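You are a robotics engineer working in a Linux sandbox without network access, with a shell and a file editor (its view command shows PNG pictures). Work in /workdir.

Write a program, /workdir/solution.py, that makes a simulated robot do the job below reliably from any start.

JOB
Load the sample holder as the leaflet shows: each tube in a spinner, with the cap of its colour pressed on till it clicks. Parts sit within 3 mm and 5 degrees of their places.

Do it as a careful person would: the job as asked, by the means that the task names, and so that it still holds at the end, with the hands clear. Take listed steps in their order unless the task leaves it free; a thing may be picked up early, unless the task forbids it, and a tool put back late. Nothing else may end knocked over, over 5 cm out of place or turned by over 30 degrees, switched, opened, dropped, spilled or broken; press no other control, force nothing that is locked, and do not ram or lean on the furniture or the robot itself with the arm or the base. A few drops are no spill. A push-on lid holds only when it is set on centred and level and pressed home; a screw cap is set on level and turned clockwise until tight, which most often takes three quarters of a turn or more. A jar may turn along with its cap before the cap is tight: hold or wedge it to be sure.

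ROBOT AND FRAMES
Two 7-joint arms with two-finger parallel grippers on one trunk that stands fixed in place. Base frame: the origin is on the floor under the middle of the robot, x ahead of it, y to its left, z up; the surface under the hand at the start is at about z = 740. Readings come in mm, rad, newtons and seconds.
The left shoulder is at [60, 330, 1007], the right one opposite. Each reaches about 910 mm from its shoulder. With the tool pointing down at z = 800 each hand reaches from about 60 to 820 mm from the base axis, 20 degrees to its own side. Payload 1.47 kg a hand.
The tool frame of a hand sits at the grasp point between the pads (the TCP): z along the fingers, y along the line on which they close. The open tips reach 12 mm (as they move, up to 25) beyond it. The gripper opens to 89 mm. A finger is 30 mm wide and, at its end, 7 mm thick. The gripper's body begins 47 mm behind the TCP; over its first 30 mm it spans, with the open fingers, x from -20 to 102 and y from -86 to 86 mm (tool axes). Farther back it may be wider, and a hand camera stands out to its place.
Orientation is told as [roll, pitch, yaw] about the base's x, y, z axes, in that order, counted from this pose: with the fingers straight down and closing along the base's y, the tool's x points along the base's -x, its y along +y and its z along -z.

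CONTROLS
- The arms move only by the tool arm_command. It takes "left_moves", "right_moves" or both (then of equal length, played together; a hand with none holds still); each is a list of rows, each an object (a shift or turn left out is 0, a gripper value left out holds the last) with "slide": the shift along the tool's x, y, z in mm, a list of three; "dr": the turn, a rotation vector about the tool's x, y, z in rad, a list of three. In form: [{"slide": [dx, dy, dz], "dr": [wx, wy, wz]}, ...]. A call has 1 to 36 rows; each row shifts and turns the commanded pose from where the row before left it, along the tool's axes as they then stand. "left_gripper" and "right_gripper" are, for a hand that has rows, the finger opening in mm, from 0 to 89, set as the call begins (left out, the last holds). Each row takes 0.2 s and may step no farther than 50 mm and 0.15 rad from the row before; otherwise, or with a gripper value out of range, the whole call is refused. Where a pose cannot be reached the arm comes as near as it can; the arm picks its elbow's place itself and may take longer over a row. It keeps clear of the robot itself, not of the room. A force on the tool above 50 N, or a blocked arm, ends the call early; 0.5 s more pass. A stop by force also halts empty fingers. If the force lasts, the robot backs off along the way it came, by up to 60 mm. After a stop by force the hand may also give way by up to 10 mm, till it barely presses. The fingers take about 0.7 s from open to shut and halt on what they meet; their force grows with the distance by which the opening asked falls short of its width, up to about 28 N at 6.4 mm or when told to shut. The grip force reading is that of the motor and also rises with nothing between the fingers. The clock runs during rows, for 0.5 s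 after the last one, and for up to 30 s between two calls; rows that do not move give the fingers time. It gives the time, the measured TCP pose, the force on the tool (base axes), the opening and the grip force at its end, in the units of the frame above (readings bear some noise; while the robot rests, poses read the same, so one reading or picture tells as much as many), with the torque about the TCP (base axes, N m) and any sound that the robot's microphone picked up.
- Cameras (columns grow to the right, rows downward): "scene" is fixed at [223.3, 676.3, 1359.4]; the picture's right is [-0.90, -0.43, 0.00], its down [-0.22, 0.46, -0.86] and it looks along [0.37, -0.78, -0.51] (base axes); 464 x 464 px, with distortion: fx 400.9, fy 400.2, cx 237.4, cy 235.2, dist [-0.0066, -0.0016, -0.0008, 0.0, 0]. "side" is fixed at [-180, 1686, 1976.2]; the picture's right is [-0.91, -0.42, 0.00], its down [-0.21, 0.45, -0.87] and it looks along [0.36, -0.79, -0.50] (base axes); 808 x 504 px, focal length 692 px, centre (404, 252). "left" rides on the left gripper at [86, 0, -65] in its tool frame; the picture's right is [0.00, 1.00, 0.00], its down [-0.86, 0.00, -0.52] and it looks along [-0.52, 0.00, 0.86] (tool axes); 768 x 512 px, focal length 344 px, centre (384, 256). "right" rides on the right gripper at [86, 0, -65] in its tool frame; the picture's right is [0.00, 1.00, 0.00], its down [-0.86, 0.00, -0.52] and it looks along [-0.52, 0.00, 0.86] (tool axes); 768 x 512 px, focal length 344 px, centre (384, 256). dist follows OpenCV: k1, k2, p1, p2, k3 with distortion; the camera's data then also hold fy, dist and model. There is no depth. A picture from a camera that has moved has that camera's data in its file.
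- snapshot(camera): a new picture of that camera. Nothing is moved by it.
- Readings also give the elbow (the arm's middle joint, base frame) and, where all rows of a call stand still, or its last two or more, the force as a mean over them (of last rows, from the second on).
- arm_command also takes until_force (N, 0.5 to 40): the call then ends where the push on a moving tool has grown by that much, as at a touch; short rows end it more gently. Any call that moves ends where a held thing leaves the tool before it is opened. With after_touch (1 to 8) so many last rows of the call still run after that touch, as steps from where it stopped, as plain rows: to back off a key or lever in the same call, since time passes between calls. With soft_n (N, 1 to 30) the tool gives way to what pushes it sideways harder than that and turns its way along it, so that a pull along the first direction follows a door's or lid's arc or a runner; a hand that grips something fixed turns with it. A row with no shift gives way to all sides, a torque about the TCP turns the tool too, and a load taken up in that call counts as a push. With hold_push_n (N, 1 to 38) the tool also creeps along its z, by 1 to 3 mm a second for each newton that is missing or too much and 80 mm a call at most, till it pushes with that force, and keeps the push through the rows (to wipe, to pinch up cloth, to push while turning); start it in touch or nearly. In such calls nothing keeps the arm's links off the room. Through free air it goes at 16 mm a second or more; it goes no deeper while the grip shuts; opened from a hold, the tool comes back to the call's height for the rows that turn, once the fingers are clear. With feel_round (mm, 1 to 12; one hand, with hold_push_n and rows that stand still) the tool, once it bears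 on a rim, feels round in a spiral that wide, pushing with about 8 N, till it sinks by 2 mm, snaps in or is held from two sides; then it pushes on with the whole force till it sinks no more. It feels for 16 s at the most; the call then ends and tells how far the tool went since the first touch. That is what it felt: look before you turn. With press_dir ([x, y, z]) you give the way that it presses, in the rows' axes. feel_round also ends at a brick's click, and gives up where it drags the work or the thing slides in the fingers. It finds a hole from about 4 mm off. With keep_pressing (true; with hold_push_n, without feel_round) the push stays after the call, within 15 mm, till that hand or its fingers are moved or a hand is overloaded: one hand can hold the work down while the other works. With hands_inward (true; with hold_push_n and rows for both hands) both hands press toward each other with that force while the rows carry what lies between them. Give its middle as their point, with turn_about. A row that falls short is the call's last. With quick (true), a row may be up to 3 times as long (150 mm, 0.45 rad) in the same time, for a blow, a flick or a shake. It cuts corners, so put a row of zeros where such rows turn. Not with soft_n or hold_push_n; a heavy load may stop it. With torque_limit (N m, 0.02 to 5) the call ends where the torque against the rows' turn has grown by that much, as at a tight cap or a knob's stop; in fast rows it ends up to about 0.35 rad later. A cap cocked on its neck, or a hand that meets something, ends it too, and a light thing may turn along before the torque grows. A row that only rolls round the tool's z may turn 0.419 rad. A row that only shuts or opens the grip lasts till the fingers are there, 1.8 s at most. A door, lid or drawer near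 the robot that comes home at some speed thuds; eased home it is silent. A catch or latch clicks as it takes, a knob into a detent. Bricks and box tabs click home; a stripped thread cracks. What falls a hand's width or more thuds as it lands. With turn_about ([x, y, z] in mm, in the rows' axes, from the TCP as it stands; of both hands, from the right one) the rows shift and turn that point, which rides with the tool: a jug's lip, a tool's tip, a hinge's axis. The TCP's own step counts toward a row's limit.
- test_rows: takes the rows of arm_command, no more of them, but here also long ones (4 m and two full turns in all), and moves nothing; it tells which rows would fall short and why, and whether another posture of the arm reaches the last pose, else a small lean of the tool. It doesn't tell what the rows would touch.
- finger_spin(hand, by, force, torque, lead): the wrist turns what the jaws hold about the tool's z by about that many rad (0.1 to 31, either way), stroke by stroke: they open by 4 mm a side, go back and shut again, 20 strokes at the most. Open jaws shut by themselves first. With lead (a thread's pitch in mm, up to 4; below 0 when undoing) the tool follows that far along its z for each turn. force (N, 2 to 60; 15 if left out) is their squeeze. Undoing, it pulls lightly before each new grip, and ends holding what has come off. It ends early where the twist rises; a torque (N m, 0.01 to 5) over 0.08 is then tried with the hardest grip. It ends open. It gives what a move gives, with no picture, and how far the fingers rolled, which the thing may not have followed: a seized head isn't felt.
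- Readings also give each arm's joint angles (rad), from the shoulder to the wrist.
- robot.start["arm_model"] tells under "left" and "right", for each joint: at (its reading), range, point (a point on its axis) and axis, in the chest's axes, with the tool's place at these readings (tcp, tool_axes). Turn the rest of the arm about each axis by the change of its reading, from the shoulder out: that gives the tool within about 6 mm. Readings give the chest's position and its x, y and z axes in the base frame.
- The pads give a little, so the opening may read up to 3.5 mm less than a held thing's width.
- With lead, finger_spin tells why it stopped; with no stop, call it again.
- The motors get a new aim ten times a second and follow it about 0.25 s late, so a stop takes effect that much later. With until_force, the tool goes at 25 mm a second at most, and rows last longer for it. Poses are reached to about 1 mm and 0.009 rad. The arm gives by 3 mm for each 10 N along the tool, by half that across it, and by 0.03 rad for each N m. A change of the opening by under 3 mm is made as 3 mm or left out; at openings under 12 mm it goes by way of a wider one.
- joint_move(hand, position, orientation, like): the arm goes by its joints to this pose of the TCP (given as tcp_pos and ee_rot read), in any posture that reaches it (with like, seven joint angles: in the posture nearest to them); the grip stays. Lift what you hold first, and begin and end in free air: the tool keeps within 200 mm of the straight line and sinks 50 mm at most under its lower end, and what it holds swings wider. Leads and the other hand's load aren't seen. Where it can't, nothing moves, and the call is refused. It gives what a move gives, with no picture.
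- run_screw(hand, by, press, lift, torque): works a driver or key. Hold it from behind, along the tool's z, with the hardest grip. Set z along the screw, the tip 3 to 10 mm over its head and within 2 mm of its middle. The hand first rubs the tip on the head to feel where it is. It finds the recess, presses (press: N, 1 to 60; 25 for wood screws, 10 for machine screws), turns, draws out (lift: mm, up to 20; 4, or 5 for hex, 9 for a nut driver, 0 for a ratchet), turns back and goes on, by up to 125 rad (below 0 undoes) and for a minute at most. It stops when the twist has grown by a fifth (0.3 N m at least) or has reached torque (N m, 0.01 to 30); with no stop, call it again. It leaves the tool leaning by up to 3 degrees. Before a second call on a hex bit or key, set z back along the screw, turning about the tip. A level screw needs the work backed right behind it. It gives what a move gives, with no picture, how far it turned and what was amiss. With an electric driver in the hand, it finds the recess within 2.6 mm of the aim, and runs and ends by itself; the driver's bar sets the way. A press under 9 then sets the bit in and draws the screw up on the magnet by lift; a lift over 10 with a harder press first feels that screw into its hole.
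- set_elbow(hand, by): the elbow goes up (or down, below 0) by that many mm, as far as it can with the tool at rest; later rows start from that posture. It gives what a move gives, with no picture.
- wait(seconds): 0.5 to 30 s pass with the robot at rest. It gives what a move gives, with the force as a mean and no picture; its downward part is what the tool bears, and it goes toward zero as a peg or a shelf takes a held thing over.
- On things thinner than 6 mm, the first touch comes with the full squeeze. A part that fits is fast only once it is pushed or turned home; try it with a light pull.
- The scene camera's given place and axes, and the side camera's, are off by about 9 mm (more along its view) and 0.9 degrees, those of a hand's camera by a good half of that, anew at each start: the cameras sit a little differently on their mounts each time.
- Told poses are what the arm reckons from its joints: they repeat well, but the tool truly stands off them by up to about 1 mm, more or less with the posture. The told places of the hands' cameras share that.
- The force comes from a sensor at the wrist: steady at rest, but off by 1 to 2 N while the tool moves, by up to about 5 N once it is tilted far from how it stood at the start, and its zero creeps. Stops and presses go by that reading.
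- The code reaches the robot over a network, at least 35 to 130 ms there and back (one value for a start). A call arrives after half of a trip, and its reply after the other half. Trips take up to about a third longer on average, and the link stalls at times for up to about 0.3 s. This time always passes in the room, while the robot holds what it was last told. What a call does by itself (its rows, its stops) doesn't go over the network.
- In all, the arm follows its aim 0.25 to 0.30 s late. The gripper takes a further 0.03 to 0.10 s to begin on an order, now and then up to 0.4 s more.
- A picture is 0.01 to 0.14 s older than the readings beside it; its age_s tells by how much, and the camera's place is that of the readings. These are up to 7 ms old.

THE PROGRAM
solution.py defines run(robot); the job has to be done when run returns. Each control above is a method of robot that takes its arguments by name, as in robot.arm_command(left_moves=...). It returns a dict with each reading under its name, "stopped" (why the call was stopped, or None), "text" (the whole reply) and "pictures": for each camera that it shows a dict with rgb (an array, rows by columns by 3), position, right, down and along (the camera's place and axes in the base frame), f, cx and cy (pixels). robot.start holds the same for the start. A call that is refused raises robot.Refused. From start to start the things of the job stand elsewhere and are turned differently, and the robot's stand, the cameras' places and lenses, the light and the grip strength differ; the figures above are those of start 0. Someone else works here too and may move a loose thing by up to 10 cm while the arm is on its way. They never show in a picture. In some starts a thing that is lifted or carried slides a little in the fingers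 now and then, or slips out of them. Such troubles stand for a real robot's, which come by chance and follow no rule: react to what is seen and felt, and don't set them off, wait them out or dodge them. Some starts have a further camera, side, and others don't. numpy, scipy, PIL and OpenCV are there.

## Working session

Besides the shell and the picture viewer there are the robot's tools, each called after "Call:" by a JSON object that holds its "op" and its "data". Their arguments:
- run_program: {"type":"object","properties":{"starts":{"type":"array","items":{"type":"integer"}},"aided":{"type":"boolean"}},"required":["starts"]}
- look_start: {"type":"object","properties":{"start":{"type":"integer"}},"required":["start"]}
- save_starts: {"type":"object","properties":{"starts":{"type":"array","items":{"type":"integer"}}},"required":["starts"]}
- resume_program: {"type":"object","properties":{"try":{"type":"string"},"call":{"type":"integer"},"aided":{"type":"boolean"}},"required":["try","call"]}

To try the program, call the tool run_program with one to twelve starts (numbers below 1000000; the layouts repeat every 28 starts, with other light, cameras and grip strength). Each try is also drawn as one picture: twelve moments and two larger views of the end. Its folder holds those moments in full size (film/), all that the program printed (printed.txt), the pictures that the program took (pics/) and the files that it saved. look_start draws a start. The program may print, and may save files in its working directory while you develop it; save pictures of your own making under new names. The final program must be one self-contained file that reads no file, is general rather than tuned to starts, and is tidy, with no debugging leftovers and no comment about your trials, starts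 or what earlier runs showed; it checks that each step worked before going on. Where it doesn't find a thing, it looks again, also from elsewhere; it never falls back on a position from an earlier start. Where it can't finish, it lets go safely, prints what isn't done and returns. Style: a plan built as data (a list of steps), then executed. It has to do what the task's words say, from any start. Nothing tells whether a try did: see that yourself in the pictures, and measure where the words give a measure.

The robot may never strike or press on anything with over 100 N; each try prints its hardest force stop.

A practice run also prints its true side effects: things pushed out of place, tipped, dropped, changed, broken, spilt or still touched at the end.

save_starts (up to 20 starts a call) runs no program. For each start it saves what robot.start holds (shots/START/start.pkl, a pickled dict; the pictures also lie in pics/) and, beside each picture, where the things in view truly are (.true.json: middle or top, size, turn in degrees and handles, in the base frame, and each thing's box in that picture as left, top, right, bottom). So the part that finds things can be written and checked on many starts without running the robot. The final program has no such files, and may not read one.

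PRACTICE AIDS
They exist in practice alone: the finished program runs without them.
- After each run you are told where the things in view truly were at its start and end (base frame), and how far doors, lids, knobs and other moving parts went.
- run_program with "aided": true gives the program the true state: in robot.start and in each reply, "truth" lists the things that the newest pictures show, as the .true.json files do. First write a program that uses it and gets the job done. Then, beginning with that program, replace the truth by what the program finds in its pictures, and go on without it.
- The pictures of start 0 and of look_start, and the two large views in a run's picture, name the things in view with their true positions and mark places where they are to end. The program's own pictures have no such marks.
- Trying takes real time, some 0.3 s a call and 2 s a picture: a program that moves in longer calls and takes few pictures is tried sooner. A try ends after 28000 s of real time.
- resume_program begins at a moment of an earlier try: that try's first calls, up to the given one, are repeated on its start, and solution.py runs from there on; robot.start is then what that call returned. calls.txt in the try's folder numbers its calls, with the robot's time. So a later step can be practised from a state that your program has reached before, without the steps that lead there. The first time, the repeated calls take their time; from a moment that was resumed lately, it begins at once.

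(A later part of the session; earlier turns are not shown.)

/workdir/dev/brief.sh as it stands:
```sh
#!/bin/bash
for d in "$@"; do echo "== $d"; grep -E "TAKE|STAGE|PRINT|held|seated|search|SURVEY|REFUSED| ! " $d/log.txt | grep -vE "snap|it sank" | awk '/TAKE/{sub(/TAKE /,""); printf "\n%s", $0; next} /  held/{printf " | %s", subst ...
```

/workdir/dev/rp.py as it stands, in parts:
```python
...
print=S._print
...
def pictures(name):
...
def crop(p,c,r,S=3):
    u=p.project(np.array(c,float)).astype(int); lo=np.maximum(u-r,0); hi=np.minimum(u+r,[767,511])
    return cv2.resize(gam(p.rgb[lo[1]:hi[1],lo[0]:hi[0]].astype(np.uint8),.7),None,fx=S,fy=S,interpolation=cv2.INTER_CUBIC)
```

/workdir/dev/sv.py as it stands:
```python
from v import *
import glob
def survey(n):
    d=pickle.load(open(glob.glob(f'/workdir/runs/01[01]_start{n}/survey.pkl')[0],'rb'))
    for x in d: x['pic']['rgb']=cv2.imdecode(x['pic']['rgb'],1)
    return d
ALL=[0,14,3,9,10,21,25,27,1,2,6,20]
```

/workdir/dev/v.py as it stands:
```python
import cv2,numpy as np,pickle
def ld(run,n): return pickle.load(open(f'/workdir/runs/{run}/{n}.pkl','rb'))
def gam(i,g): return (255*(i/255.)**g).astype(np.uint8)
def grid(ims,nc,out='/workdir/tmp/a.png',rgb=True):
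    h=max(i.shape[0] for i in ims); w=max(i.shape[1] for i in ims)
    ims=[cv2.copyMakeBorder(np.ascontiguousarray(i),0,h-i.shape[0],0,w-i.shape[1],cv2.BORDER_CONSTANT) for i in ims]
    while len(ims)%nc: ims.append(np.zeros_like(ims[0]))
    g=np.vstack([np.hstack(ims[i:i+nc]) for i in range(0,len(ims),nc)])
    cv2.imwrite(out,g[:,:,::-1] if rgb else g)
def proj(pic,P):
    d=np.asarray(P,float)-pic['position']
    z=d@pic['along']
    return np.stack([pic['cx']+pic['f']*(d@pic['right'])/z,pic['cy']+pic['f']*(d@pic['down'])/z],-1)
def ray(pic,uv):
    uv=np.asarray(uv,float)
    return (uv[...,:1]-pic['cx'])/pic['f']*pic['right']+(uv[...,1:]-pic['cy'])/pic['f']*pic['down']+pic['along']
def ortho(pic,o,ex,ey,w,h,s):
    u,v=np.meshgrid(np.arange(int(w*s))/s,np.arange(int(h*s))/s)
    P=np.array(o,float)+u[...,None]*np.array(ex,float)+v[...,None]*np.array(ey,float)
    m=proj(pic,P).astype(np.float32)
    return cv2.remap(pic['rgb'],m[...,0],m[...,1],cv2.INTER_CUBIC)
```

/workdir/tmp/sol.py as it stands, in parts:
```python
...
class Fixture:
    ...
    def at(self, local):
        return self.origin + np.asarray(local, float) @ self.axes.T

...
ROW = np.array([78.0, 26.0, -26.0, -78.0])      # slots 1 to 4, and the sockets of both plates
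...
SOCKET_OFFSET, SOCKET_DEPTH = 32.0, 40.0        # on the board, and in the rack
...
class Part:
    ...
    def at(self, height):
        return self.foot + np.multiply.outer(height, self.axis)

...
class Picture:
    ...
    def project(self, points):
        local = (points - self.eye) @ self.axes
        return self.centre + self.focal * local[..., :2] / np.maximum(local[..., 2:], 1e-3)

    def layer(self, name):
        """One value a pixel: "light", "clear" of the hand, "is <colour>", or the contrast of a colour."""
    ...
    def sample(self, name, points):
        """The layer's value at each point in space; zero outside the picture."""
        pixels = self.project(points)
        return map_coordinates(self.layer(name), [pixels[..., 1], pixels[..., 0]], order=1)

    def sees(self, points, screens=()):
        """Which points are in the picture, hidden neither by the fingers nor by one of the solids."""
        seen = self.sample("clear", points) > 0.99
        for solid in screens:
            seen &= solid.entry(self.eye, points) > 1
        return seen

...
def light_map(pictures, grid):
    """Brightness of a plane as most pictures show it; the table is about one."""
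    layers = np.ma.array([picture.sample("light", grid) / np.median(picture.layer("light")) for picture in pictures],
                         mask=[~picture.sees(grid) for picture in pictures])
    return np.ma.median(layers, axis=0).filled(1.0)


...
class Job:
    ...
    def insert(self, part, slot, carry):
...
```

Call:
{"op": "run_program", "data": {"starts": [55,33,35,36,37,38], "aided": true}}

```text
start 55: the program ran to its end; ended at 1180 s after 593 calls; force stops 0; side effects: none; picture: runs/017_start55/film.png
truly, at the start (base frame, mm): spinner middle [713.0, -20.0, 767.0], turned 132.0 degrees; spinner middle [746.0, -94.0, 753.0], turned 153.0 degrees; spinner middle [606.0, 70.0, 779.0], turned 135.0 degrees; spinner middle [726.0, 100.0, 767.0], turned -128.0 degrees; red sample tube middle [694.0, 268.0, 841.0], turned -83.0 degrees; yellow sample tube middle [591.0, 255.0, 841.0], turned -83.0 degrees; blue sample tube middle [746.0, 275.0, 841.0], turned -83.0 degrees; green sample tube middle [643.0, 261.0, 841.0], turned -83.0 degrees; yellow cap middle [641.0, -288.0, 747.0], turned 33.0 degrees; blue cap middle [557.0, -270.0, 747.0], turned -15.0 degrees; green cap middle [582.0, -91.0, 747.0], turned -114.0 degrees; thumb nut middle [540.0, 570.0, 767.0], turned -90.0 degrees; thumb nut middle [540.0, 510.0, 767.0], turned -90.0 degrees; thumb nut middle [605.0, 570.0, 767.0], turned -90.0 degrees; thumb nut middle [605.0, 510.0, 767.0], turned -90.0 degrees; parts board middle [615.0, 540.0, 752.0], turned -90.0 degrees
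truly, at the end (base frame, mm): spinner middle [476.0, -16.0, 767.0], turned 103.0 degrees; spinner middle [399.0, -255.0, 752.0], turned -87.0 degrees; spinner middle [606.0, 70.0, 779.0], turned 135.0 degrees; spinner middle [726.0, 100.0, 767.0], turned -128.0 degrees; red sample tube middle [694.0, 268.0, 841.0], turned -83.0 degrees; yellow sample tube middle [591.0, 255.0, 841.0], turned -83.0 degrees; blue sample tube middle [746.0, 275.0, 841.0], turned -83.0 degrees; green sample tube middle [643.0, 261.0, 841.0], turned -83.0 degrees; red cap middle [475.0, 134.0, 747.0], turned -179.0 degrees; yellow cap middle [641.0, -288.0, 747.0], turned 33.0 degrees; blue cap middle [401.0, -130.0, 747.0], turned -70.0 degrees; green cap middle [582.0, -91.0, 747.0], turned -114.0 degrees; thumb nut middle [540.0, 510.0, 767.0], turned -90.0 degrees; thumb nut middle [540.0, 570.0, 767.0], turned -90.0 degrees
593 not done: bring out what the spinners would hem in; load spinner 1 of 4; load spinner 2 of 4; load spinner 3 of 4; load spinner 4 of 4; bring out what the tubes would hem in; load tube 1 of 4; load tube 2 of 4; load tube 3 of 4; load tube 4 of 4; load cap 1 of 4; load cap 2 of 4; load cap 3 of 4; load cap 4 of 4
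calls 593 cpu 377

start 33: the program ran to its end; ended at 597 s after 383 calls; force stops 0; side effects: none; picture: runs/017_start33/film.png
truly, at the start (base frame, mm): spinner middle [457.0, -30.0, 767.0], turned -132.0 degrees; spinner middle [734.0, 157.0, 767.0], turned 124.0 degrees; spinner middle [580.0, 163.0, 767.0], turned -52.0 degrees; spinner middle [473.0, -128.0, 767.0], turned 132.0 degrees; red sample tube middle [776.0, 256.0, 841.0], turned -80.0 degrees; yellow sample tube middle [673.0, 237.0, 841.0], turned -80.0 degrees; blue sample tube middle [827.0, 265.0, 841.0], turned -80.0 degrees; green sample tube middle [724.0, 246.0, 841.0], turned -80.0 degrees; red cap middle [750.0, -109.0, 747.0], turned -143.0 degrees; yellow cap middle [732.0, -216.0, 747.0], turned -8.0 degrees; blue cap middle [567.0, -28.0, 747.0], turned -166.0 degrees; green cap middle [552.0, -181.0, 759.0], turned 64.0 degrees; spinner board middle [615.0, -180.0, 757.0], turned -90.0 degrees
truly, at the end (base frame, mm): spinner middle [645.0, 118.0, 816.0], turned -65.0 degrees; spinner middle [645.0, -37.0, 816.0], turned 120.0 degrees; spinner middle [645.0, 15.0, 816.0], turned -62.0 degrees; spinner middle [644.0, 66.0, 816.0], turned 180.0 degrees; red sample tube middle [645.0, 119.0, 841.0], turned -95.0 degrees; yellow sample tube middle [644.0, 66.0, 841.0], turned -94.0 degrees; blue sample tube middle [645.0, 15.0, 841.0], turned -124.0 degrees; green sample tube middle [645.0, -37.0, 841.0], turned -109.0 degrees; red cap middle [645.0, 120.0, 927.0], turned -144.0 degrees; yellow cap middle [644.0, 66.0, 926.0], turned 8.0 degrees; blue cap middle [646.0, 14.0, 927.0], turned -165.0 degrees; green cap middle [646.0, -38.0, 927.0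], turned 81.0 degrees; thumb nut middle [540.0, 510.0, 767.0], turned -90.0 degrees; thumb nut middle [540.0, 570.0, 767.0], turned -90.0 degrees
383 done: the holder is loaded
calls 383 cpu 84

start 35: the program ran to its end; ended at 1624 s after 823 calls; force stops 0; side effects: none; picture: runs/017_start35/film.png
truly, at the start (base frame, mm): spinner middle [493.0, 132.0, 767.0], turned 54.0 degrees; spinner middle [705.0, 45.0, 767.0], turned 169.0 degrees; spinner middle [563.0, 6.0, 767.0], turned 44.0 degrees; spinner middle [669.0, -299.0, 767.0], turned -89.0 degrees; red sample tube middle [765.0, 263.0, 841.0], turned -85.0 degrees; yellow sample tube middle [661.0, 254.0, 841.0], turned -85.0 degrees; blue sample tube middle [816.0, 268.0, 841.0], turned -85.0 degrees; green sample tube middle [713.0, 259.0, 841.0], turned -85.0 degrees; red cap middle [500.0, 85.0, 747.0], turned -39.0 degrees; yellow cap middle [516.0, -187.0, 759.0], turned -37.0 degrees; blue cap middle [574.0, 53.0, 747.0], turned -71.0 degrees; green cap middle [490.0, -150.0, 759.0], turned 0.0 degrees; thumb nut middle [540.0, 570.0, 767.0], turned -90.0 degrees; thumb nut middle [540.0, 510.0, 767.0], turned -90.0 degrees; thumb nut middle [605.0, 570.0, 767.0], turned -90.0 degrees; spinner board middle [536.0, -195.0, 757.0], turned -97.0 degrees
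truly, at the end (base frame, mm): spinner middle [645.0, 118.0, 816.0], turned 100.0 degrees; spinner middle [645.0, -38.0, 816.0], turned 168.0 degrees; spinner middle [645.0, 66.0, 816.0], turned 119.0 degrees; spinner middle [645.0, 15.0, 816.0], turned -134.0 degrees; red sample tube middle [765.0, 263.0, 841.0], turned -85.0 degrees; yellow sample tube middle [661.0, 254.0, 841.0], turned -85.0 degrees; blue sample tube middle [816.0, 268.0, 841.0], turned -85.0 degrees; green sample tube middle [713.0, 259.0, 841.0], turned -85.0 degrees; red cap middle [500.0, 85.0, 747.0], turned -39.0 degrees; yellow cap middle [415.0, -15.0, 747.0], turned -82.0 degrees; blue cap middle [574.0, 53.0, 747.0], turned -71.0 degrees; green cap middle [490.0, -150.0, 759.0], turned 0.0 degrees; spinner board middle [536.0, -195.0, 757.0], turned -97.0 degrees; thumb nut middle [540.0, 510.0, 767.0], turned -90.0 degrees; thumb nut middle [540.0, 570.0, 767.0], turned -90.0 degrees
59 bring out what the spinners would hem in: the fingers met something on the way to the green cap
107 bring out what the spinners would hem in: the fingers met something on the way to the green cap
254 bring out what the tubes would hem in: the fingers met something on the way to the green cap
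302 bring out what the tubes would hem in: the fingers met something on the way to the green cap
350 bring out what the tubes would hem in: the fingers met something on the way to the green cap
398 bring out what the tubes would hem in: the fingers met something on the way to the green cap
446 bring out what the tubes would hem in: the fingers met something on the way to the green cap
494 bring out what the tubes would hem in: the fingers met something on the way to the green cap
542 bring out what the tubes would hem in: the fingers met something on the way to the green cap
590 bring out what the tubes would hem in: the fingers met something on the way to the green cap
638 bring out what the tubes would hem in: the fingers met something on the way to the green cap
686 bring out what the tubes would hem in: the fingers met something on the way to the green cap
734 bring out what the tubes would hem in: the fingers met something on the way to the green cap
782 bring out what the tubes would hem in: the fingers met something on the way to the green cap
823 not done: bring out what the tubes would hem in; load tube 1 of 4; load tube 2 of 4; load tube 3 of 4; load tube 4 of 4; load cap 1 of 4; load cap 2 of 4; load cap 3 of 4; load cap 4 of 4
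calls 823 cpu 487

start 36: the program ran to its end; ended at 606 s after 386 calls; force stops 0; side effects: none; picture: runs/017_start36/film.png
truly, at the start (base frame, mm): spinner middle [524.0, -41.0, 767.0], turned 140.0 degrees; spinner middle [731.0, 56.0, 767.0], turned 23.0 degrees; spinner middle [595.0, -293.0, 767.0], turned -154.0 degrees; spinner middle [709.0, -308.0, 767.0], turned -100.0 degrees; red sample tube middle [768.0, 237.0, 841.0], turned -104.0 degrees; yellow sample tube middle [667.0, 263.0, 841.0], turned -104.0 degrees; blue sample tube middle [818.0, 224.0, 841.0], turned -104.0 degrees; green sample tube middle [717.0, 250.0, 841.0], turned -104.0 degrees; red cap middle [516.0, 56.0, 747.0], turned 8.0 degrees; yellow cap middle [553.0, -264.0, 759.0], turned 127.0 degrees; blue cap middle [591.0, 48.0, 747.0], turned -70.0 degrees; green cap middle [556.0, 1.0, 747.0], turned 46.0 degrees; spinner board middle [651.0, -225.0, 757.0], turned -99.0 degrees
truly, at the end (base frame, mm): spinner middle [645.0, 119.0, 816.0], turned -149.0 degrees; spinner middle [645.0, -37.0, 816.0], turned 8.0 degrees; spinner middle [646.0, 66.0, 816.0], turned 120.0 degrees; spinner middle [645.0, 15.0, 816.0], turned -65.0 degrees; red sample tube middle [645.0, 119.0, 841.0], turned -119.0 degrees; yellow sample tube middle [646.0, 67.0, 841.0], turned -120.0 degrees; blue sample tube middle [645.0, 14.0, 841.0], turned -150.0 degrees; green sample tube middle [645.0, -37.0, 841.0], turned -135.0 degrees; red cap middle [645.0, 119.0, 926.0], turned 23.0 degrees; yellow cap middle [646.0, 67.0, 926.0], turned -113.0 degrees; blue cap middle [645.0, 15.0, 927.0], turned -70.0 degrees; green cap middle [645.0, -37.0, 926.0],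 turned 61.0 degrees; thumb nut middle [540.0, 510.0, 767.0], turned -90.0 degrees; thumb nut middle [540.0, 570.0, 767.0], turned -90.0 degrees
386 done: the holder is loaded
calls 386 cpu 83

start 37: the program ran to its end; ended at 1161 s after 695 calls; force stops 0; side effects: none; picture: runs/017_start37/film.png
truly, at the start (base frame, mm): spinner middle [505.0, 20.0, 767.0], turned -94.0 degrees; spinner middle [749.0, -387.0, 767.0], turned 50.0 degrees; spinner middle [477.0, -370.0, 767.0], turned -126.0 degrees; spinner middle [495.0, -26.0, 767.0], turned -117.0 degrees; red sample tube middle [705.0, 158.0, 841.0], turned -87.0 degrees; yellow sample tube middle [601.0, 153.0, 841.0], turned -87.0 degrees; blue sample tube middle [757.0, 160.0, 841.0], turned -87.0 degrees; green sample tube middle [653.0, 156.0, 841.0], turned -87.0 degrees; red cap middle [547.0, -65.0, 747.0], turned -107.0 degrees; yellow cap middle [592.0, -145.0, 747.0], turned -156.0 degrees; blue cap middle [720.0, -64.0, 747.0], turned -14.0 degrees; green cap middle [545.0, -382.0, 747.0], turned 153.0 degrees; red gasket middle [550.0, 840.0, 769.0], turned -90.0 degrees; thumb nut middle [540.0, 470.0, 767.0], turned -90.0 degrees; spinner board middle [532.0, -229.0, 757.0], turned -115.0 degrees; thumb nut middle [605.0, 470.0, 767.0], turned -90.0 degrees
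truly, at the end (base frame, mm): spinner middle [645.0, -85.0, 816.0], turned -59.0 degrees; spinner middle [645.0, -138.0, 816.0], turned 79.0 degrees; spinner middle [645.0, 19.0, 816.0], turned -180.0 degrees; spinner middle [645.0, -33.0, 816.0], turned -60.0 degrees; red sample tube middle [645.0, 19.0, 841.0], turned -102.0 degrees; yellow sample tube middle [645.0, -33.0, 841.0], turned -102.0 degrees; blue sample tube middle [645.0, -85.0, 841.0], turned -118.0 degrees; green sample tube middle [645.0, -138.0, 841.0], turned -132.0 degrees; red cap middle [645.0, 18.0, 927.0], turned 14.0 degrees; yellow cap middle [645.0, -34.0, 927.0], turned 96.0 degrees; blue cap middle [645.0, -86.0, 927.0], turned -42.0 degrees; green cap middle [645.0, -138.0, 927.0], turned -178.0 degrees; thumb nut middle [540.0, 410.0, 767.0], turned -90.0 degrees; thumb nut middle [540.0, 470.0, 767.0], turned -90.0 degrees; spinner board middle [532.0, -229.0, 757.0], turned -115.0 degrees; thumb nut middle [605.0, 410.0, 767.0], turned -90.0 degrees
380 load cap 3 of 4: the fingers shut to 0 mm, not on the red cap
473 load cap 4 of 4: no clear path for the right arm
528 load cap 4 of 4: no clear path for the right arm
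583 load cap 4 of 4: no clear path for the right arm
695 done: the holder is loaded
calls 695 cpu 171

start 38: the program ran to its end; ended at 835 s after 492 calls; force stops 0; side effects: none; picture: runs/017_start38/film.png
truly, at the start (base frame, mm): spinner middle [517.0, 130.0, 767.0], turned 142.0 degrees; spinner middle [743.0, -251.0, 767.0], turned -130.0 degrees; spinner middle [565.0, -297.0, 767.0], turned 161.0 degrees; spinner middle [725.0, 63.0, 753.0], turned -95.0 degrees; red sample tube middle [678.0, 237.0, 841.0], turned -115.0 degrees; yellow sample tube middle [583.0, 281.0, 841.0], turned -115.0 degrees; blue sample tube middle [725.0, 215.0, 841.0], turned -115.0 degrees; green sample tube middle [631.0, 259.0, 841.0], turned -115.0 degrees; red cap middle [490.0, 63.0, 747.0], turned -93.0 degrees; yellow cap middle [520.0, 33.0, 747.0], turned -109.0 degrees; blue cap middle [740.0, 32.0, 747.0], turned 178.0 degrees; green cap middle [571.0, 73.0, 747.0], turned 73.0 degrees; spinner board middle [615.0, -180.0, 757.0], turned -90.0 degrees; tube holder middle [654.0, 248.0, 766.0], turned -115.0 degrees; thumb nut middle [540.0, 510.0, 767.0], turned -90.0 degrees; thumb nut middle [605.0, 510.0, 767.0], turned -90.0 degrees
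truly, at the end (base frame, mm): spinner middle [645.0, 66.0, 816.0], turned 125.0 degrees; spinner middle [645.0, -38.0, 816.0], turned -116.0 degrees; spinner middle [645.0, 14.0, 816.0], turned -81.0 degrees; spinner middle [645.0, 118.0, 816.0], turned -38.0 degrees; red sample tube middle [645.0, 118.0, 841.0], turned -129.0 degrees; yellow sample tube middle [645.0, 66.0, 841.0], turned -24.0 degrees; blue sample tube middle [645.0, 14.0, 841.0], turned -131.0 degrees; green sample tube middle [644.0, -38.0, 841.0], turned 155.0 degrees; red cap middle [645.0, 118.0, 927.0], turned -78.0 degrees; yellow cap middle [646.0, 66.0, 927.0], turned -154.0 degrees; blue cap middle [645.0, 14.0, 927.0], turned 11.0 degrees; green cap middle [644.0, -38.0, 927.0], turned 73.0 degrees; thumb nut middle [540.0, 510.0, 767.0], turned -90.0 degrees; thumb nut middle [540.0, 570.0, 767.0], turned -90.0 degrees
492 done: the holder is loaded
calls 492 cpu 142
```

```bash
cd /workdir; dev/brief.sh runs/017_start55 | cut -c1-220; sed -n 1,22p runs/017_start35/log.txt | cut -c1-220; grep -E "TAKE|feel 6" runs/017_start35/log.txt | tail -8
```

```text
== runs/017_start55

 37 SURVEY loaded loose [rt693,268, yt590,255, bt745,275, gt642,261, ts725,100, ts712,-20, ts745,-93t90, ts605,70, rc697,-13, yc641,-287, bc557,-270t91, gc581,-90]
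 37 STAGE to [ 400. -135. 750.] t21
 37 blue cap [ 557. -270. 748.] t91 r 2.4 w15 y76 p-15 -> y76 p55
 55 STAGE to [475. -15. 768.] t0
 55 spinner [712. -20. 768.] t0 r 0.5 w25 y-0 p-15 -> y-30 p-15
 75 STAGE to [475. 135. 748.] t1
 75 red cap [697. -13. 748.] t1 l 6.5 w15 y-180 p15 -> y-90 p15
 94 STAGE to [ 400. -255. 753.] t90
 94 spinner [745. -93. 753.] t90 r 7.1 w25 y63 p-25 -> y-177 p-25
 154 SURVEY loaded loose [rt693,268, yt591,254, bt745,275, gt642,261, ts725,101, ts475,-16, ts401,-251t90, ts605,70, rc474,134, yc641,-287, bc400,-129, gc581,-90]
 154 STAGE to [ 400. -255. 753.] t90
 154 spinner [ 401. -251. 754.] t90 r 6.1 w25 y-177 p-15 -> y-177 p-15
 209 SURVEY loaded loose [rt694,268, yt590,255, bt745,275, gt642,261, ts725,100, ts475,-16, ts398,-259t90, ts606,70, rc475,134, yc641,-287, bc401,-129, gc581,-90]
 209 STAGE to [ 400. -255. 753.] t90
 209 spinner [ 398. -259. 754.] t90 r 6.1 w25 y-177 p-15 -> y-177 p-15
 264 SURVEY loaded loose [rt693,268, yt591,255, bt745,275, gt642,261, ts725,100, ts475,-16, ts399,-254t90, ts605,70, rc475,134, yc641,-287, bc401,-129, gc581,-90]
 264 STAGE to [ 400. -255. 753.] t90
 264 spinner [ 399. -254. 753.] t90 r 6.1 w25 y-177 p-15 -> y-177 p-15
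 319 SURVEY loaded loose [rt693,268, yt590,254, bt745,275, gt642,261, ts475,-16, ts725,100, ts399,-255t90, ts605,70, rc475,134, yc641,-287, bc401,-130, gc581,-90]
 319 STAGE to [ 400. -255. 753.] t90
 319 spinner [ 399. -255. 753.] t90 r 6.1 w25 y-177 p-15 -> y-177 p-15
 374 SURVEY loaded loose [rt694,268, yt591,255, bt745,275, gt642,261, ts725,100, ts475,-16, ts399,-255t90, ts606,70, rc475,134, yc641,-287, bc401,-129, gc582,-90]
 374 STAGE to [ 400. -255. 753.] t90
 374 spinner [ 399. -255. 753.] t90 r 6.1 w25 y-177 p-15 -> y-177 p-15
 429 SURVEY loaded loose [rt693,268, yt591,255, bt745,275, gt642,261, ts398,-254t90, ts475,-16, ts725,100, ts605,70, rc475,134, yc641,-287, bc401,-130, gc581,-90]
 429 STAGE to [ 400. -255. 753.] t90
 429 spinner [ 398. -254. 753.] t90 r 6.1 w25 y-177 p-15 -> y-177 p-15
 483 SURVEY loaded loose [rt693,268, yt591,254, bt745,275, gt642,261, ts725,100, ts475,-16, ts397,-255t90, ts606,70, rc475,134, yc641,-287, bc401,-130, gc581,-90]
 483 STAGE to [ 400. -255. 753.] t90
 483 spinner [ 397. -255. 753.] t90 r 6.1 w25 y-177 p-15 -> y-177 p-15
 538 SURVEY loaded loose [rt694,268, yt591,255, bt745,275, gt642,261, ts725,100, ts398,-255t89, ts475,-16, ts606,70, rc475,134, yc641,-287, bc401,-129, gc581,-90]
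 538 STAGE to [ 400. -255. 753.] t89
 538 spinner [ 398. -255. 753.] t89 r 6.1 w25 y-177 p-15 -> y-177 p-15
 593 SURVEY loaded loose [rt693,268, yt591,254, bt745,275, gt642,261, ts725,100, ts475,-16, ts399,-254t90, ts606,70, rc475,134, yc641,-287, bc401,-129, gc581,-90]
 593 PRINT not done: bring out what the spinners would hem in; load spinner 1 of 4; load spinner 2 of 4; load spinner 3 of 4; load spinner 4 of 4; bring out what the tubes would hem in; load tube 1 of

  37 SURVEY loaded  loose ['rt764,263', 'yt661,254', 'bt816,267', 'gt713,259', 'ts493,132', 'ts705,45', 'ts563,6', 'ts670,-298', 'rc500,85', 'yc517,-187', 'bc574,53', 'gc490,-150']
  37 STAGE to [415. -15. 748.] t1
  37 TAKE yellow cap [ 517. -187.  759.] t1 r 2.1 w15 y-90 p-15 -> y-135 p-15
  42   settle [-0.39 -0.48 -0.02] m0.80 err [ 0.1 -0.6  0.4] tt 0
  44   feel 60 4.0N False pos [ 516.2 -189.7  782.1] F [ 0.   0.2 -0.1] gap 22.8
  46   grip [-0.04  0.28  0.  ] t0.0 m0.72 err [ 0.1 -0.3 -0.6] tt 0
  49   feel 44 4.0N False foot z -162.7 F [-0.1  0.1  0. ] gap 14.8
  50   feel 15 4.0N False foot z -177.7 F [-0.1  0.  -0.1] gap 14.8
  53   settle [ 0.57 -0.1  -0.01] m0.99 err [-0.  -0.5  0.5] tt 0
  53 STAGE to [490. -45. 748.] t2
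  53 TAKE green cap [ 490. -150.  759.] t2 r 10.4 w15 y-180 p0 -> y-165 p0
  57   settle [-0.15  0.34 -0.02] m0.89 err [0.3 0.2 0.4] tt 0
  59   feel 60 4.0N True pos [ 485.3 -149.6  799.1] F [-0.2  0.   0.5] gap 23.2
  59 PRINT bring out what the spinners would hem in: the fingers met something on the way to the green cap
 100 SURVEY loaded  loose ['rt764,263', 'yt661,254', 'bt816,268', 'gt712,259', 'ts493,132', 'ts705,45', 'ts563,6', 'ts670,-298', 'rc500,85', 'yc415,-15', 'bc574,53', 'gc490,-150']
 100 STAGE to [490. -45. 748.] t2
 100 TAKE green cap [ 490. -150.  759.] t2 r 11.4 w15 y-0 p0 -> y-0 p0
 105   settle [ 1.1  -0.01 -0.03] m0.85 err [ 1.3 -0.2  0.4] tt 0
 107   feel 60 4.0N True pos [ 486.8 -150.   799.1] F [-0.4  0.1  0.6] gap 23.2
 107 PRINT bring out what the spinners would hem in: the fingers met something on the way to the green cap
 148 SURVEY loaded  loose ['rt764,263', 'yt661,254', 'bt816,267', 'gt713,259', 'ts493,132', 'ts705,45', 'ts563,6', 'ts670,-299', 'rc500,85', 'yc415,-15', 'bc574,53', 'gc490,-150']
 148 TAKE spinner [493. 132. 768.] t0 l 0.4 w25 y165 p-15 -> y-150 p-15
 631 TAKE green cap [ 490. -150.  759.] t2 r 29.1 w15 y-180 p0 -> y-165 p0
 638   feel 60 4.0N True pos [ 485.8 -149.5  799.1] F [-0.4  0.9  1.4] gap 23.2
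 679 TAKE green cap [ 490. -150.  759.] t1 r 29.2 w15 y-0 p0 -> y-0 p0
 686   feel 60 4.0N True pos [ 486.1 -150.7  798.8] F [-0.3  0.8  1.7] gap 22.8
 727 TAKE green cap [ 490. -150.  759.] t2 r 32.6 w15 y-180 p0 -> y-165 p0
 734   feel 60 4.0N True pos [ 485.2 -148.9  799.1] F [-0.2  1.3  1.8] gap 23.2
 775 TAKE green cap [ 491. -150.  759.] t2 r 23.4 w15 y-15 p15 -> y-15 p15
 782   feel 60 4.0N True pos [ 498.5 -151.8  802.1] F [0.  0.9 1.9] gap 22.8
```

```bash
cd /workdir && awk '$1>=330' runs/017_start37/log.txt | grep -vE "aim|snap" | cut -c1-200 | head -70
```

```text
 331   held [-0.05  0.04 -0.11] dt0.0 t0.5 m0.79 err [-0.4  0.   0.1] tt 0
 336   feel 13 4.0N False foot z 2.0 F [-0.4  0.2  0.1] gap 14.8
 337   feel 32 16N True foot z 0.4 F [-1.1 -0.2  1.1] gap 14.8
 342   seated [ 0.02 -0.25  0.61] t0.2 err [-0.2  0.2 -0.4] tt 0
 342 TAKE green cap [ 545. -381.  748.] t0 r 0.6 w15 y105 p0 -> y135 p0
 348   settle [-0.18 -0.71 -0.01] m0.98 err [-0.2  0.2  0.5] tt 0
 350   feel 60 4.0N False pos [ 545.4 -382.1  767.2] F [-0.4  0.4  0.3] gap 22.8
 352   grip [ 0.48 -0.14  0.02] t0.0 m0.55 err [ 0.3  0.  -0.5] tt 0
 356   held [-0.07  0.03  0.08] dt0.0 t0.3 m0.64 err [ 0.4  0.4 -0.1] tt 0
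 361   feel 13 4.0N False foot z 1.8 F [-0.1  0.3  0.4] gap 14.8
 362   feel 32 16N True foot z 0.3 F [-0.6 -0.2  1.2] gap 14.8
 370   seated [-0.41 -0.21  1.29] t0.3 err [-0.6  0.3  0.3] tt 0
 370 TAKE red cap [547. -64. 748.] t1 l 0.7 w15 y60 p-15 -> y30 p-14
 377   settle [ 0.3  -1.45  0.01] m0.98 err [ 0.3 -0.8  0.9] tt 0
 379   feel 61 4.0N False pos [546.6 -67.8 769.7] F [ 0.3 -0.2 -0.5] gap 22.8
 380 PRINT load cap 3 of 4: the fingers shut to 0 mm, not on the red cap
 422 SURVEY loaded s0:0.5 t0:0.7 s1:0.6 t1:0.7 c1:0.4 s2:0.6 t2:1.1 s3:0.4 t3:0.7 c3:0.5 loose ['rc461,-36', 'bc720,-64']
 422 TAKE red cap [461. -36. 748.] t1 l 0.8 w15 y150 p-15 -> y-90 p-14
 427   settle [ 0.26 -1.03  0.01] m0.99 err [ 0.2 -0.5  0.7] tt 0
 429   feel 60 4.0N False pos [463.5 -40.3 770.9] F [ 1.4 -0.2 -0.4] gap 23.2
 431   grip [ 0.25 -1.36  0.  ] t0.0 m0.82 err [ 1.4 -0.8 -0.3] tt 0
 435   held [ 0.01 -0.02  0.02] dt0.0 t0.9 m0.85 err [0.2 0.8 0.9] tt 1
 441   feel 13 4.0N True foot z 12.1 F [0.4 0.1 0.5] gap 14.8
 447   feel 13 4.0N True foot z 11.9 F [0.4 0.2 0.8] gap 14.8
 451   feel 13 4.0N False foot z 2.6 F [0.3 0.4 0. ] gap 14.8
 452   feel 32 16N True foot z 0.9 F [-0.1  0.6  1.4] gap 14.8
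 460   seated [0.28 0.21 1.86] t0.3 err [0.1 0.7 0.9] tt 0
 460 TAKE blue cap [720. -64. 748.] t0 r 2.3 w15 y-150 p0 -> y180 p-0
 468   settle [-0.01  0.1   0.01] m0.99 err [-0.3  0.6  0.9] tt 0
 470   feel 61 4.0N False pos [719.2 -63.4 767.1] F [-0.2  0.3 -0.5] gap 22.4
 472   grip [0.33 0.37 0.01] t0.0 m0.63 err [ 0.1 -0.1 -0.1] tt 0
 473 PRINT load cap 4 of 4: no clear path for the right arm
 474   feel 45 4.0N False foot z -162.2 F [ 0.1  0.1 -0.1] gap 14.8
 475   feel 15 4.0N False foot z -178.3 F [-0.3 -0.2  0.5] gap 14.8
 517 SURVEY loaded s0:0.6 t0:0.9 c0:0.7 s1:0.6 t1:0.7 c1:0.4 s2:0.9 t2:1.1 s3:0.4 t3:0.8 c3:0.5 loose ['bc720,-63']
 517 TAKE blue cap [720. -63. 748.] t0 r 2.3 w15 y-150 p0 -> y180 p-0
 523   settle [-0.1  -0.21  0.01] m0.98 err [0.  0.4 1. ] tt 0
 525   feel 60 4.0N False pos [720.6 -64.1 767.1] F [-0.1 -0.1  0.1] gap 22.8
 527   grip [ 0.89 -0.19  0.01] t0.0 m0.62 err [-0.1  0.2 -0. ] tt 0
 528 PRINT load cap 4 of 4: no clear path for the right arm
 529   feel 45 4.0N False foot z -163.5 F [-0.5 -0.4  0. ] gap 14.8
 530   feel 15 4.0N False foot z -177.8 F [-0.1  0.  -0.2] gap 14.8
 572 SURVEY loaded s0:0.8 t0:0.9 c0:0.7 s1:0.6 t1:0.7 c1:0.4 s2:0.9 t2:1.0 s3:0.3 t3:0.7 c3:0.4 loose ['bc720,-63']
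 572 TAKE blue cap [720. -63. 748.] t1 r 2.2 w15 y-150 p0 -> y-165 p-1
 578   settle [-0.06 -0.02  0.01] m0.99 err [-0.6 -0.4  0.7] tt 0
 580   feel 60 4.0N False pos [720.  -63.4 766.8] F [-0.6 -0.4 -0.2] gap 22.8
 582   grip [0.12 0.41 0.02] t0.0 m0.61 err [ 0.5 -0.  -0.3] tt 0
 583 PRINT load cap 4 of 4: no clear path for the right arm
 584   feel 47 4.0N False foot z -164.8 F [-0.5  0.1  0.2] gap 14.8
 585   feel 15 4.0N False foot z -178.2 F [-0.1 -0.3  2.4] gap 14.8
 627 SURVEY loaded s0:0.6 t0:0.8 c0:0.8 s1:0.5 t1:0.6 c1:0.5 s2:0.6 t2:1.1 s3:0.3 t3:0.7 c3:0.5 loose ['bc721,-62']
 627 TAKE blue cap [721. -62. 748.] t0 r 3.6 w15 y-150 p0 -> y180 p-0
 629   route 4
 634   settle [ 0.04  0.23 -0.  ] m0.98 err [-0.7 -0.1  0.8] tt 0
 636   feel 59 4.0N False pos [717.1 -64.4 767.8] F [-0.1  0.  -0.3] gap 22.4
 638   grip [0.19 0.36 0.02] t0.0 m0.79 err [ 0.5  0.2 -0.2] tt 0
 639   route 4
 643   held [ 0.08 -0.08 -0.09] dt0.0 t0.4 m0.71 err [0.  0.5 1.5] tt 0
 647   feel 13 4.0N False foot z 3.3 F [ 0.  -0.1 -0.3] gap 14.8
 648   feel 32 16N True foot z 0.8 F [-0.4 -0.2  1.1] gap 14.8
 656   seated [-0.31 -0.31  0.9 ] t0.2 err [-0.5  0.2 -0.1] tt 1
 695 SURVEY loaded s0:0.6 t0:0.9 c0:0.7 s1:0.4 t1:0.7 c1:0.4 s2:0.3 t2:0.6 c2:0.4 s3:0.2 t3:0.6 c3:0.4 loose []
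 695 PRINT done: the holder is loaded
```

```bash
cd /workdir/dev && cat > /workdir/tmp/t1.py <<'EOF'
import sys; sys.path.insert(0,'/workdir/dev')
from rp import *
P,sc=pictures('017_start35')
print(sc.board.origin, np.degrees(np.arctan2(sc.board.axes[1,0],sc.board.axes[0,0])), [sc.board.at([SOCKET_OFFSET,y,34]).round(1) for y in ROW])
ims=[]
for k in (57,105,list(P)[0],list(P)[3]):
    p=P[k]; c=np.array([490,-150,760.]); u=p.project(c).astype(int); r=90; lo=np.maximum(u-r,0); Sx=3
    im=crop(p,c,r,Sx)
    for y in ROW:
        a=np.linspace(0,6.28,40); pts=sc.board.at(np.c_[SOCKET_OFFSET+12.5*np.cos(a),y+12.5*np.sin(a),34+0*a])
        for q in (p.project(pts)-lo+.5)*Sx: cv2.circle(im,(int(q[0]),int(q[1])),1,(255,0,255),-1)
    ims.append(im)
grid(ims,2)
EOF
OMP_NUM_THREADS=1 python3 /workdir/tmp/t1.py; grep -n "def grid" -A12 sv.py v.py | head -30
```

```text
[ 536.44 -194.53  740.  ] 83.51578125317495 [array([ 462.6, -153.9,  774. ]), array([ 514.2, -159.8,  774. ]), array([ 565.9, -165.7,  774. ]), array([ 617.6, -171.5,  774. ])]
v.py:4:def grid(ims,nc,out='/workdir/tmp/a.png',rgb=True):
v.py-5-    h=max(i.shape[0] for i in ims); w=max(i.shape[1] for i in ims)
v.py-6-    ims=[cv2.copyMakeBorder(np.ascontiguousarray(i),0,h-i.shape[0],0,w-i.shape[1],cv2.BORDER_CONSTANT) for i in ims]
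v.py-7-    while len(ims)%nc: ims.append(np.zeros_like(ims[0]))
v.py-8-    g=np.vstack([np.hstack(ims[i:i+nc]) for i in range(0,len(ims),nc)])
v.py-9-    cv2.imwrite(out,g[:,:,::-1] if rgb else g)
v.py-10-def proj(pic,P):
v.py-11-    d=np.asarray(P,float)-pic['position']
v.py-12-    z=d@pic['along']
v.py-13-    return np.stack([pic['cx']+pic['f']*(d@pic['right'])/z,pic['cy']+pic['f']*(d@pic['down'])/z],-1)
v.py-14-def ray(pic,uv):
v.py-15-    uv=np.asarray(uv,float)
v.py-16-    return (uv[...,:1]-pic['cx'])/pic['f']*pic['right']+(uv[...,1:]-pic['cy'])/pic['f']*pic['down']+pic['along']
```

View /workdir/tmp/a.png

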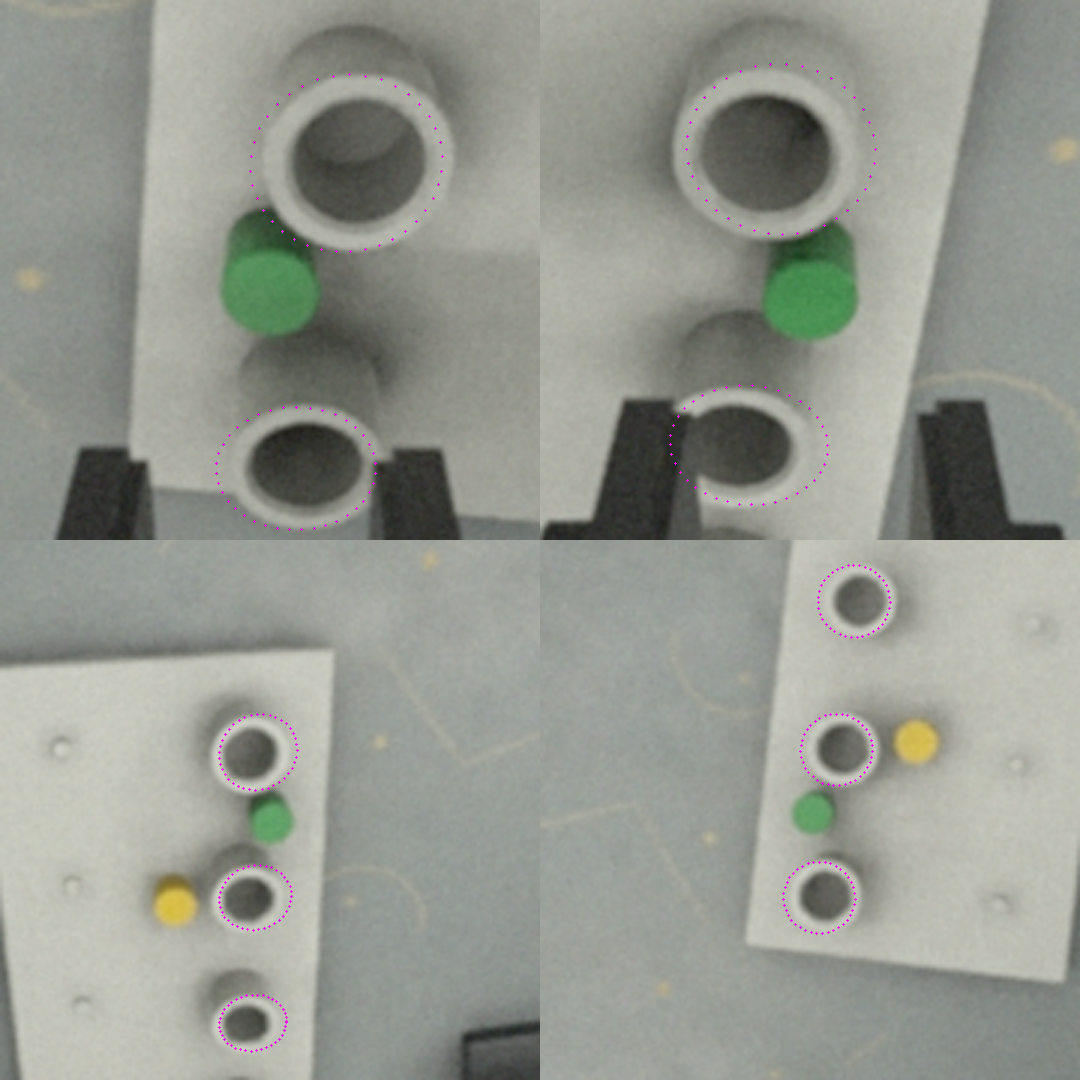

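```bash
cd /workdir/dev && cat > /workdir/tmp/t1.py <<'EOF'
import sys; sys.path.insert(0,'/workdir/dev')
from rp import *
for name in ('017_start35','017_start36','017_start38','017_start33'):
    P,sc=pictures(name); first=list(P.values())[:16]
    # socket bores: darkness centroid at z=34 ; rack bores at z=52
    for plate,x0,z,r in ((sc.board,31,34,8),(sc.rack,0,52,5)):
        out=[]
        for y in ROW:
            g=np.mgrid[-5:5.1:.25,-5:5.1:.25].reshape(2,-1).T
            a=np.linspace(0,6.283,24,endpoint=False); ring=np.c_[np.cos(a),np.sin(a)]
            def val(rr):
                pts=plate.at(np.concatenate([g[:,None]+rr*ring+[x0,y],np.full((len(g),24,1),z)],-1))
                return np.mean([p.sample('light',pts).mean(1)/np.median(p.layer('light')) for p in first if p.sees(pts).all()],0)
            s=val(r+2.3)-val(r-1); out.append(g[s.argmax()]+[x0,0])
        print(name,np.array(out).round(1).tolist())
    if name.endswith('35'):
        g=np.mgrid[-70:70:.25,-115:115:.25]; ims=[]
        for z in (17,34):
            pts=sc.board.at(np.stack([g[0],g[1],0*g[0]+z],-1)); im=(np.clip(light_map(first,pts)-.6,0,1.2)*210).astype(np.uint8); im=np.dstack([im]*3)
            for x in (-30,30):
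                for y in ROW: cv2.drawMarker(im,(int((y+115)*4),int((x+70)*4)),(255,0,255),cv2.MARKER_CROSS,10)
            ims.append(im)
        grid(ims,1)
EOF
OMP_NUM_THREADS=1 python3 /workdir/tmp/t1.py
```

```text
017_start35 [[30.2, -0.5], [30.2, -0.5], [30.2, -0.2], [30.2, 0.0]]
017_start35 [[-0.2, -0.8], [-0.2, -0.8], [-0.2, -0.2], [-0.2, 0.0]]
017_start36 [[30.5, -0.5], [30.8, -0.5], [30.5, -0.2], [30.5, 0.0]]
017_start36 [[0.2, 0.0], [0.2, -0.2], [0.5, 0.0], [0.5, -0.2]]
017_start38 [[30.5, 0.0], [30.5, 0.0], [30.5, 0.0], [30.5, 0.0]]
017_start38 [[0.0, -0.5], [0.2, -0.2], [0.2, -0.2], [0.5, 0.0]]
017_start33 [[30.2, 0.0], [30.2, 0.0], [30.2, 0.0], [30.2, 0.2]]
017_start33 [[-0.5, -0.2], [-0.5, -0.2], [1.2, -0.2], [0.8, 0.2]]
```

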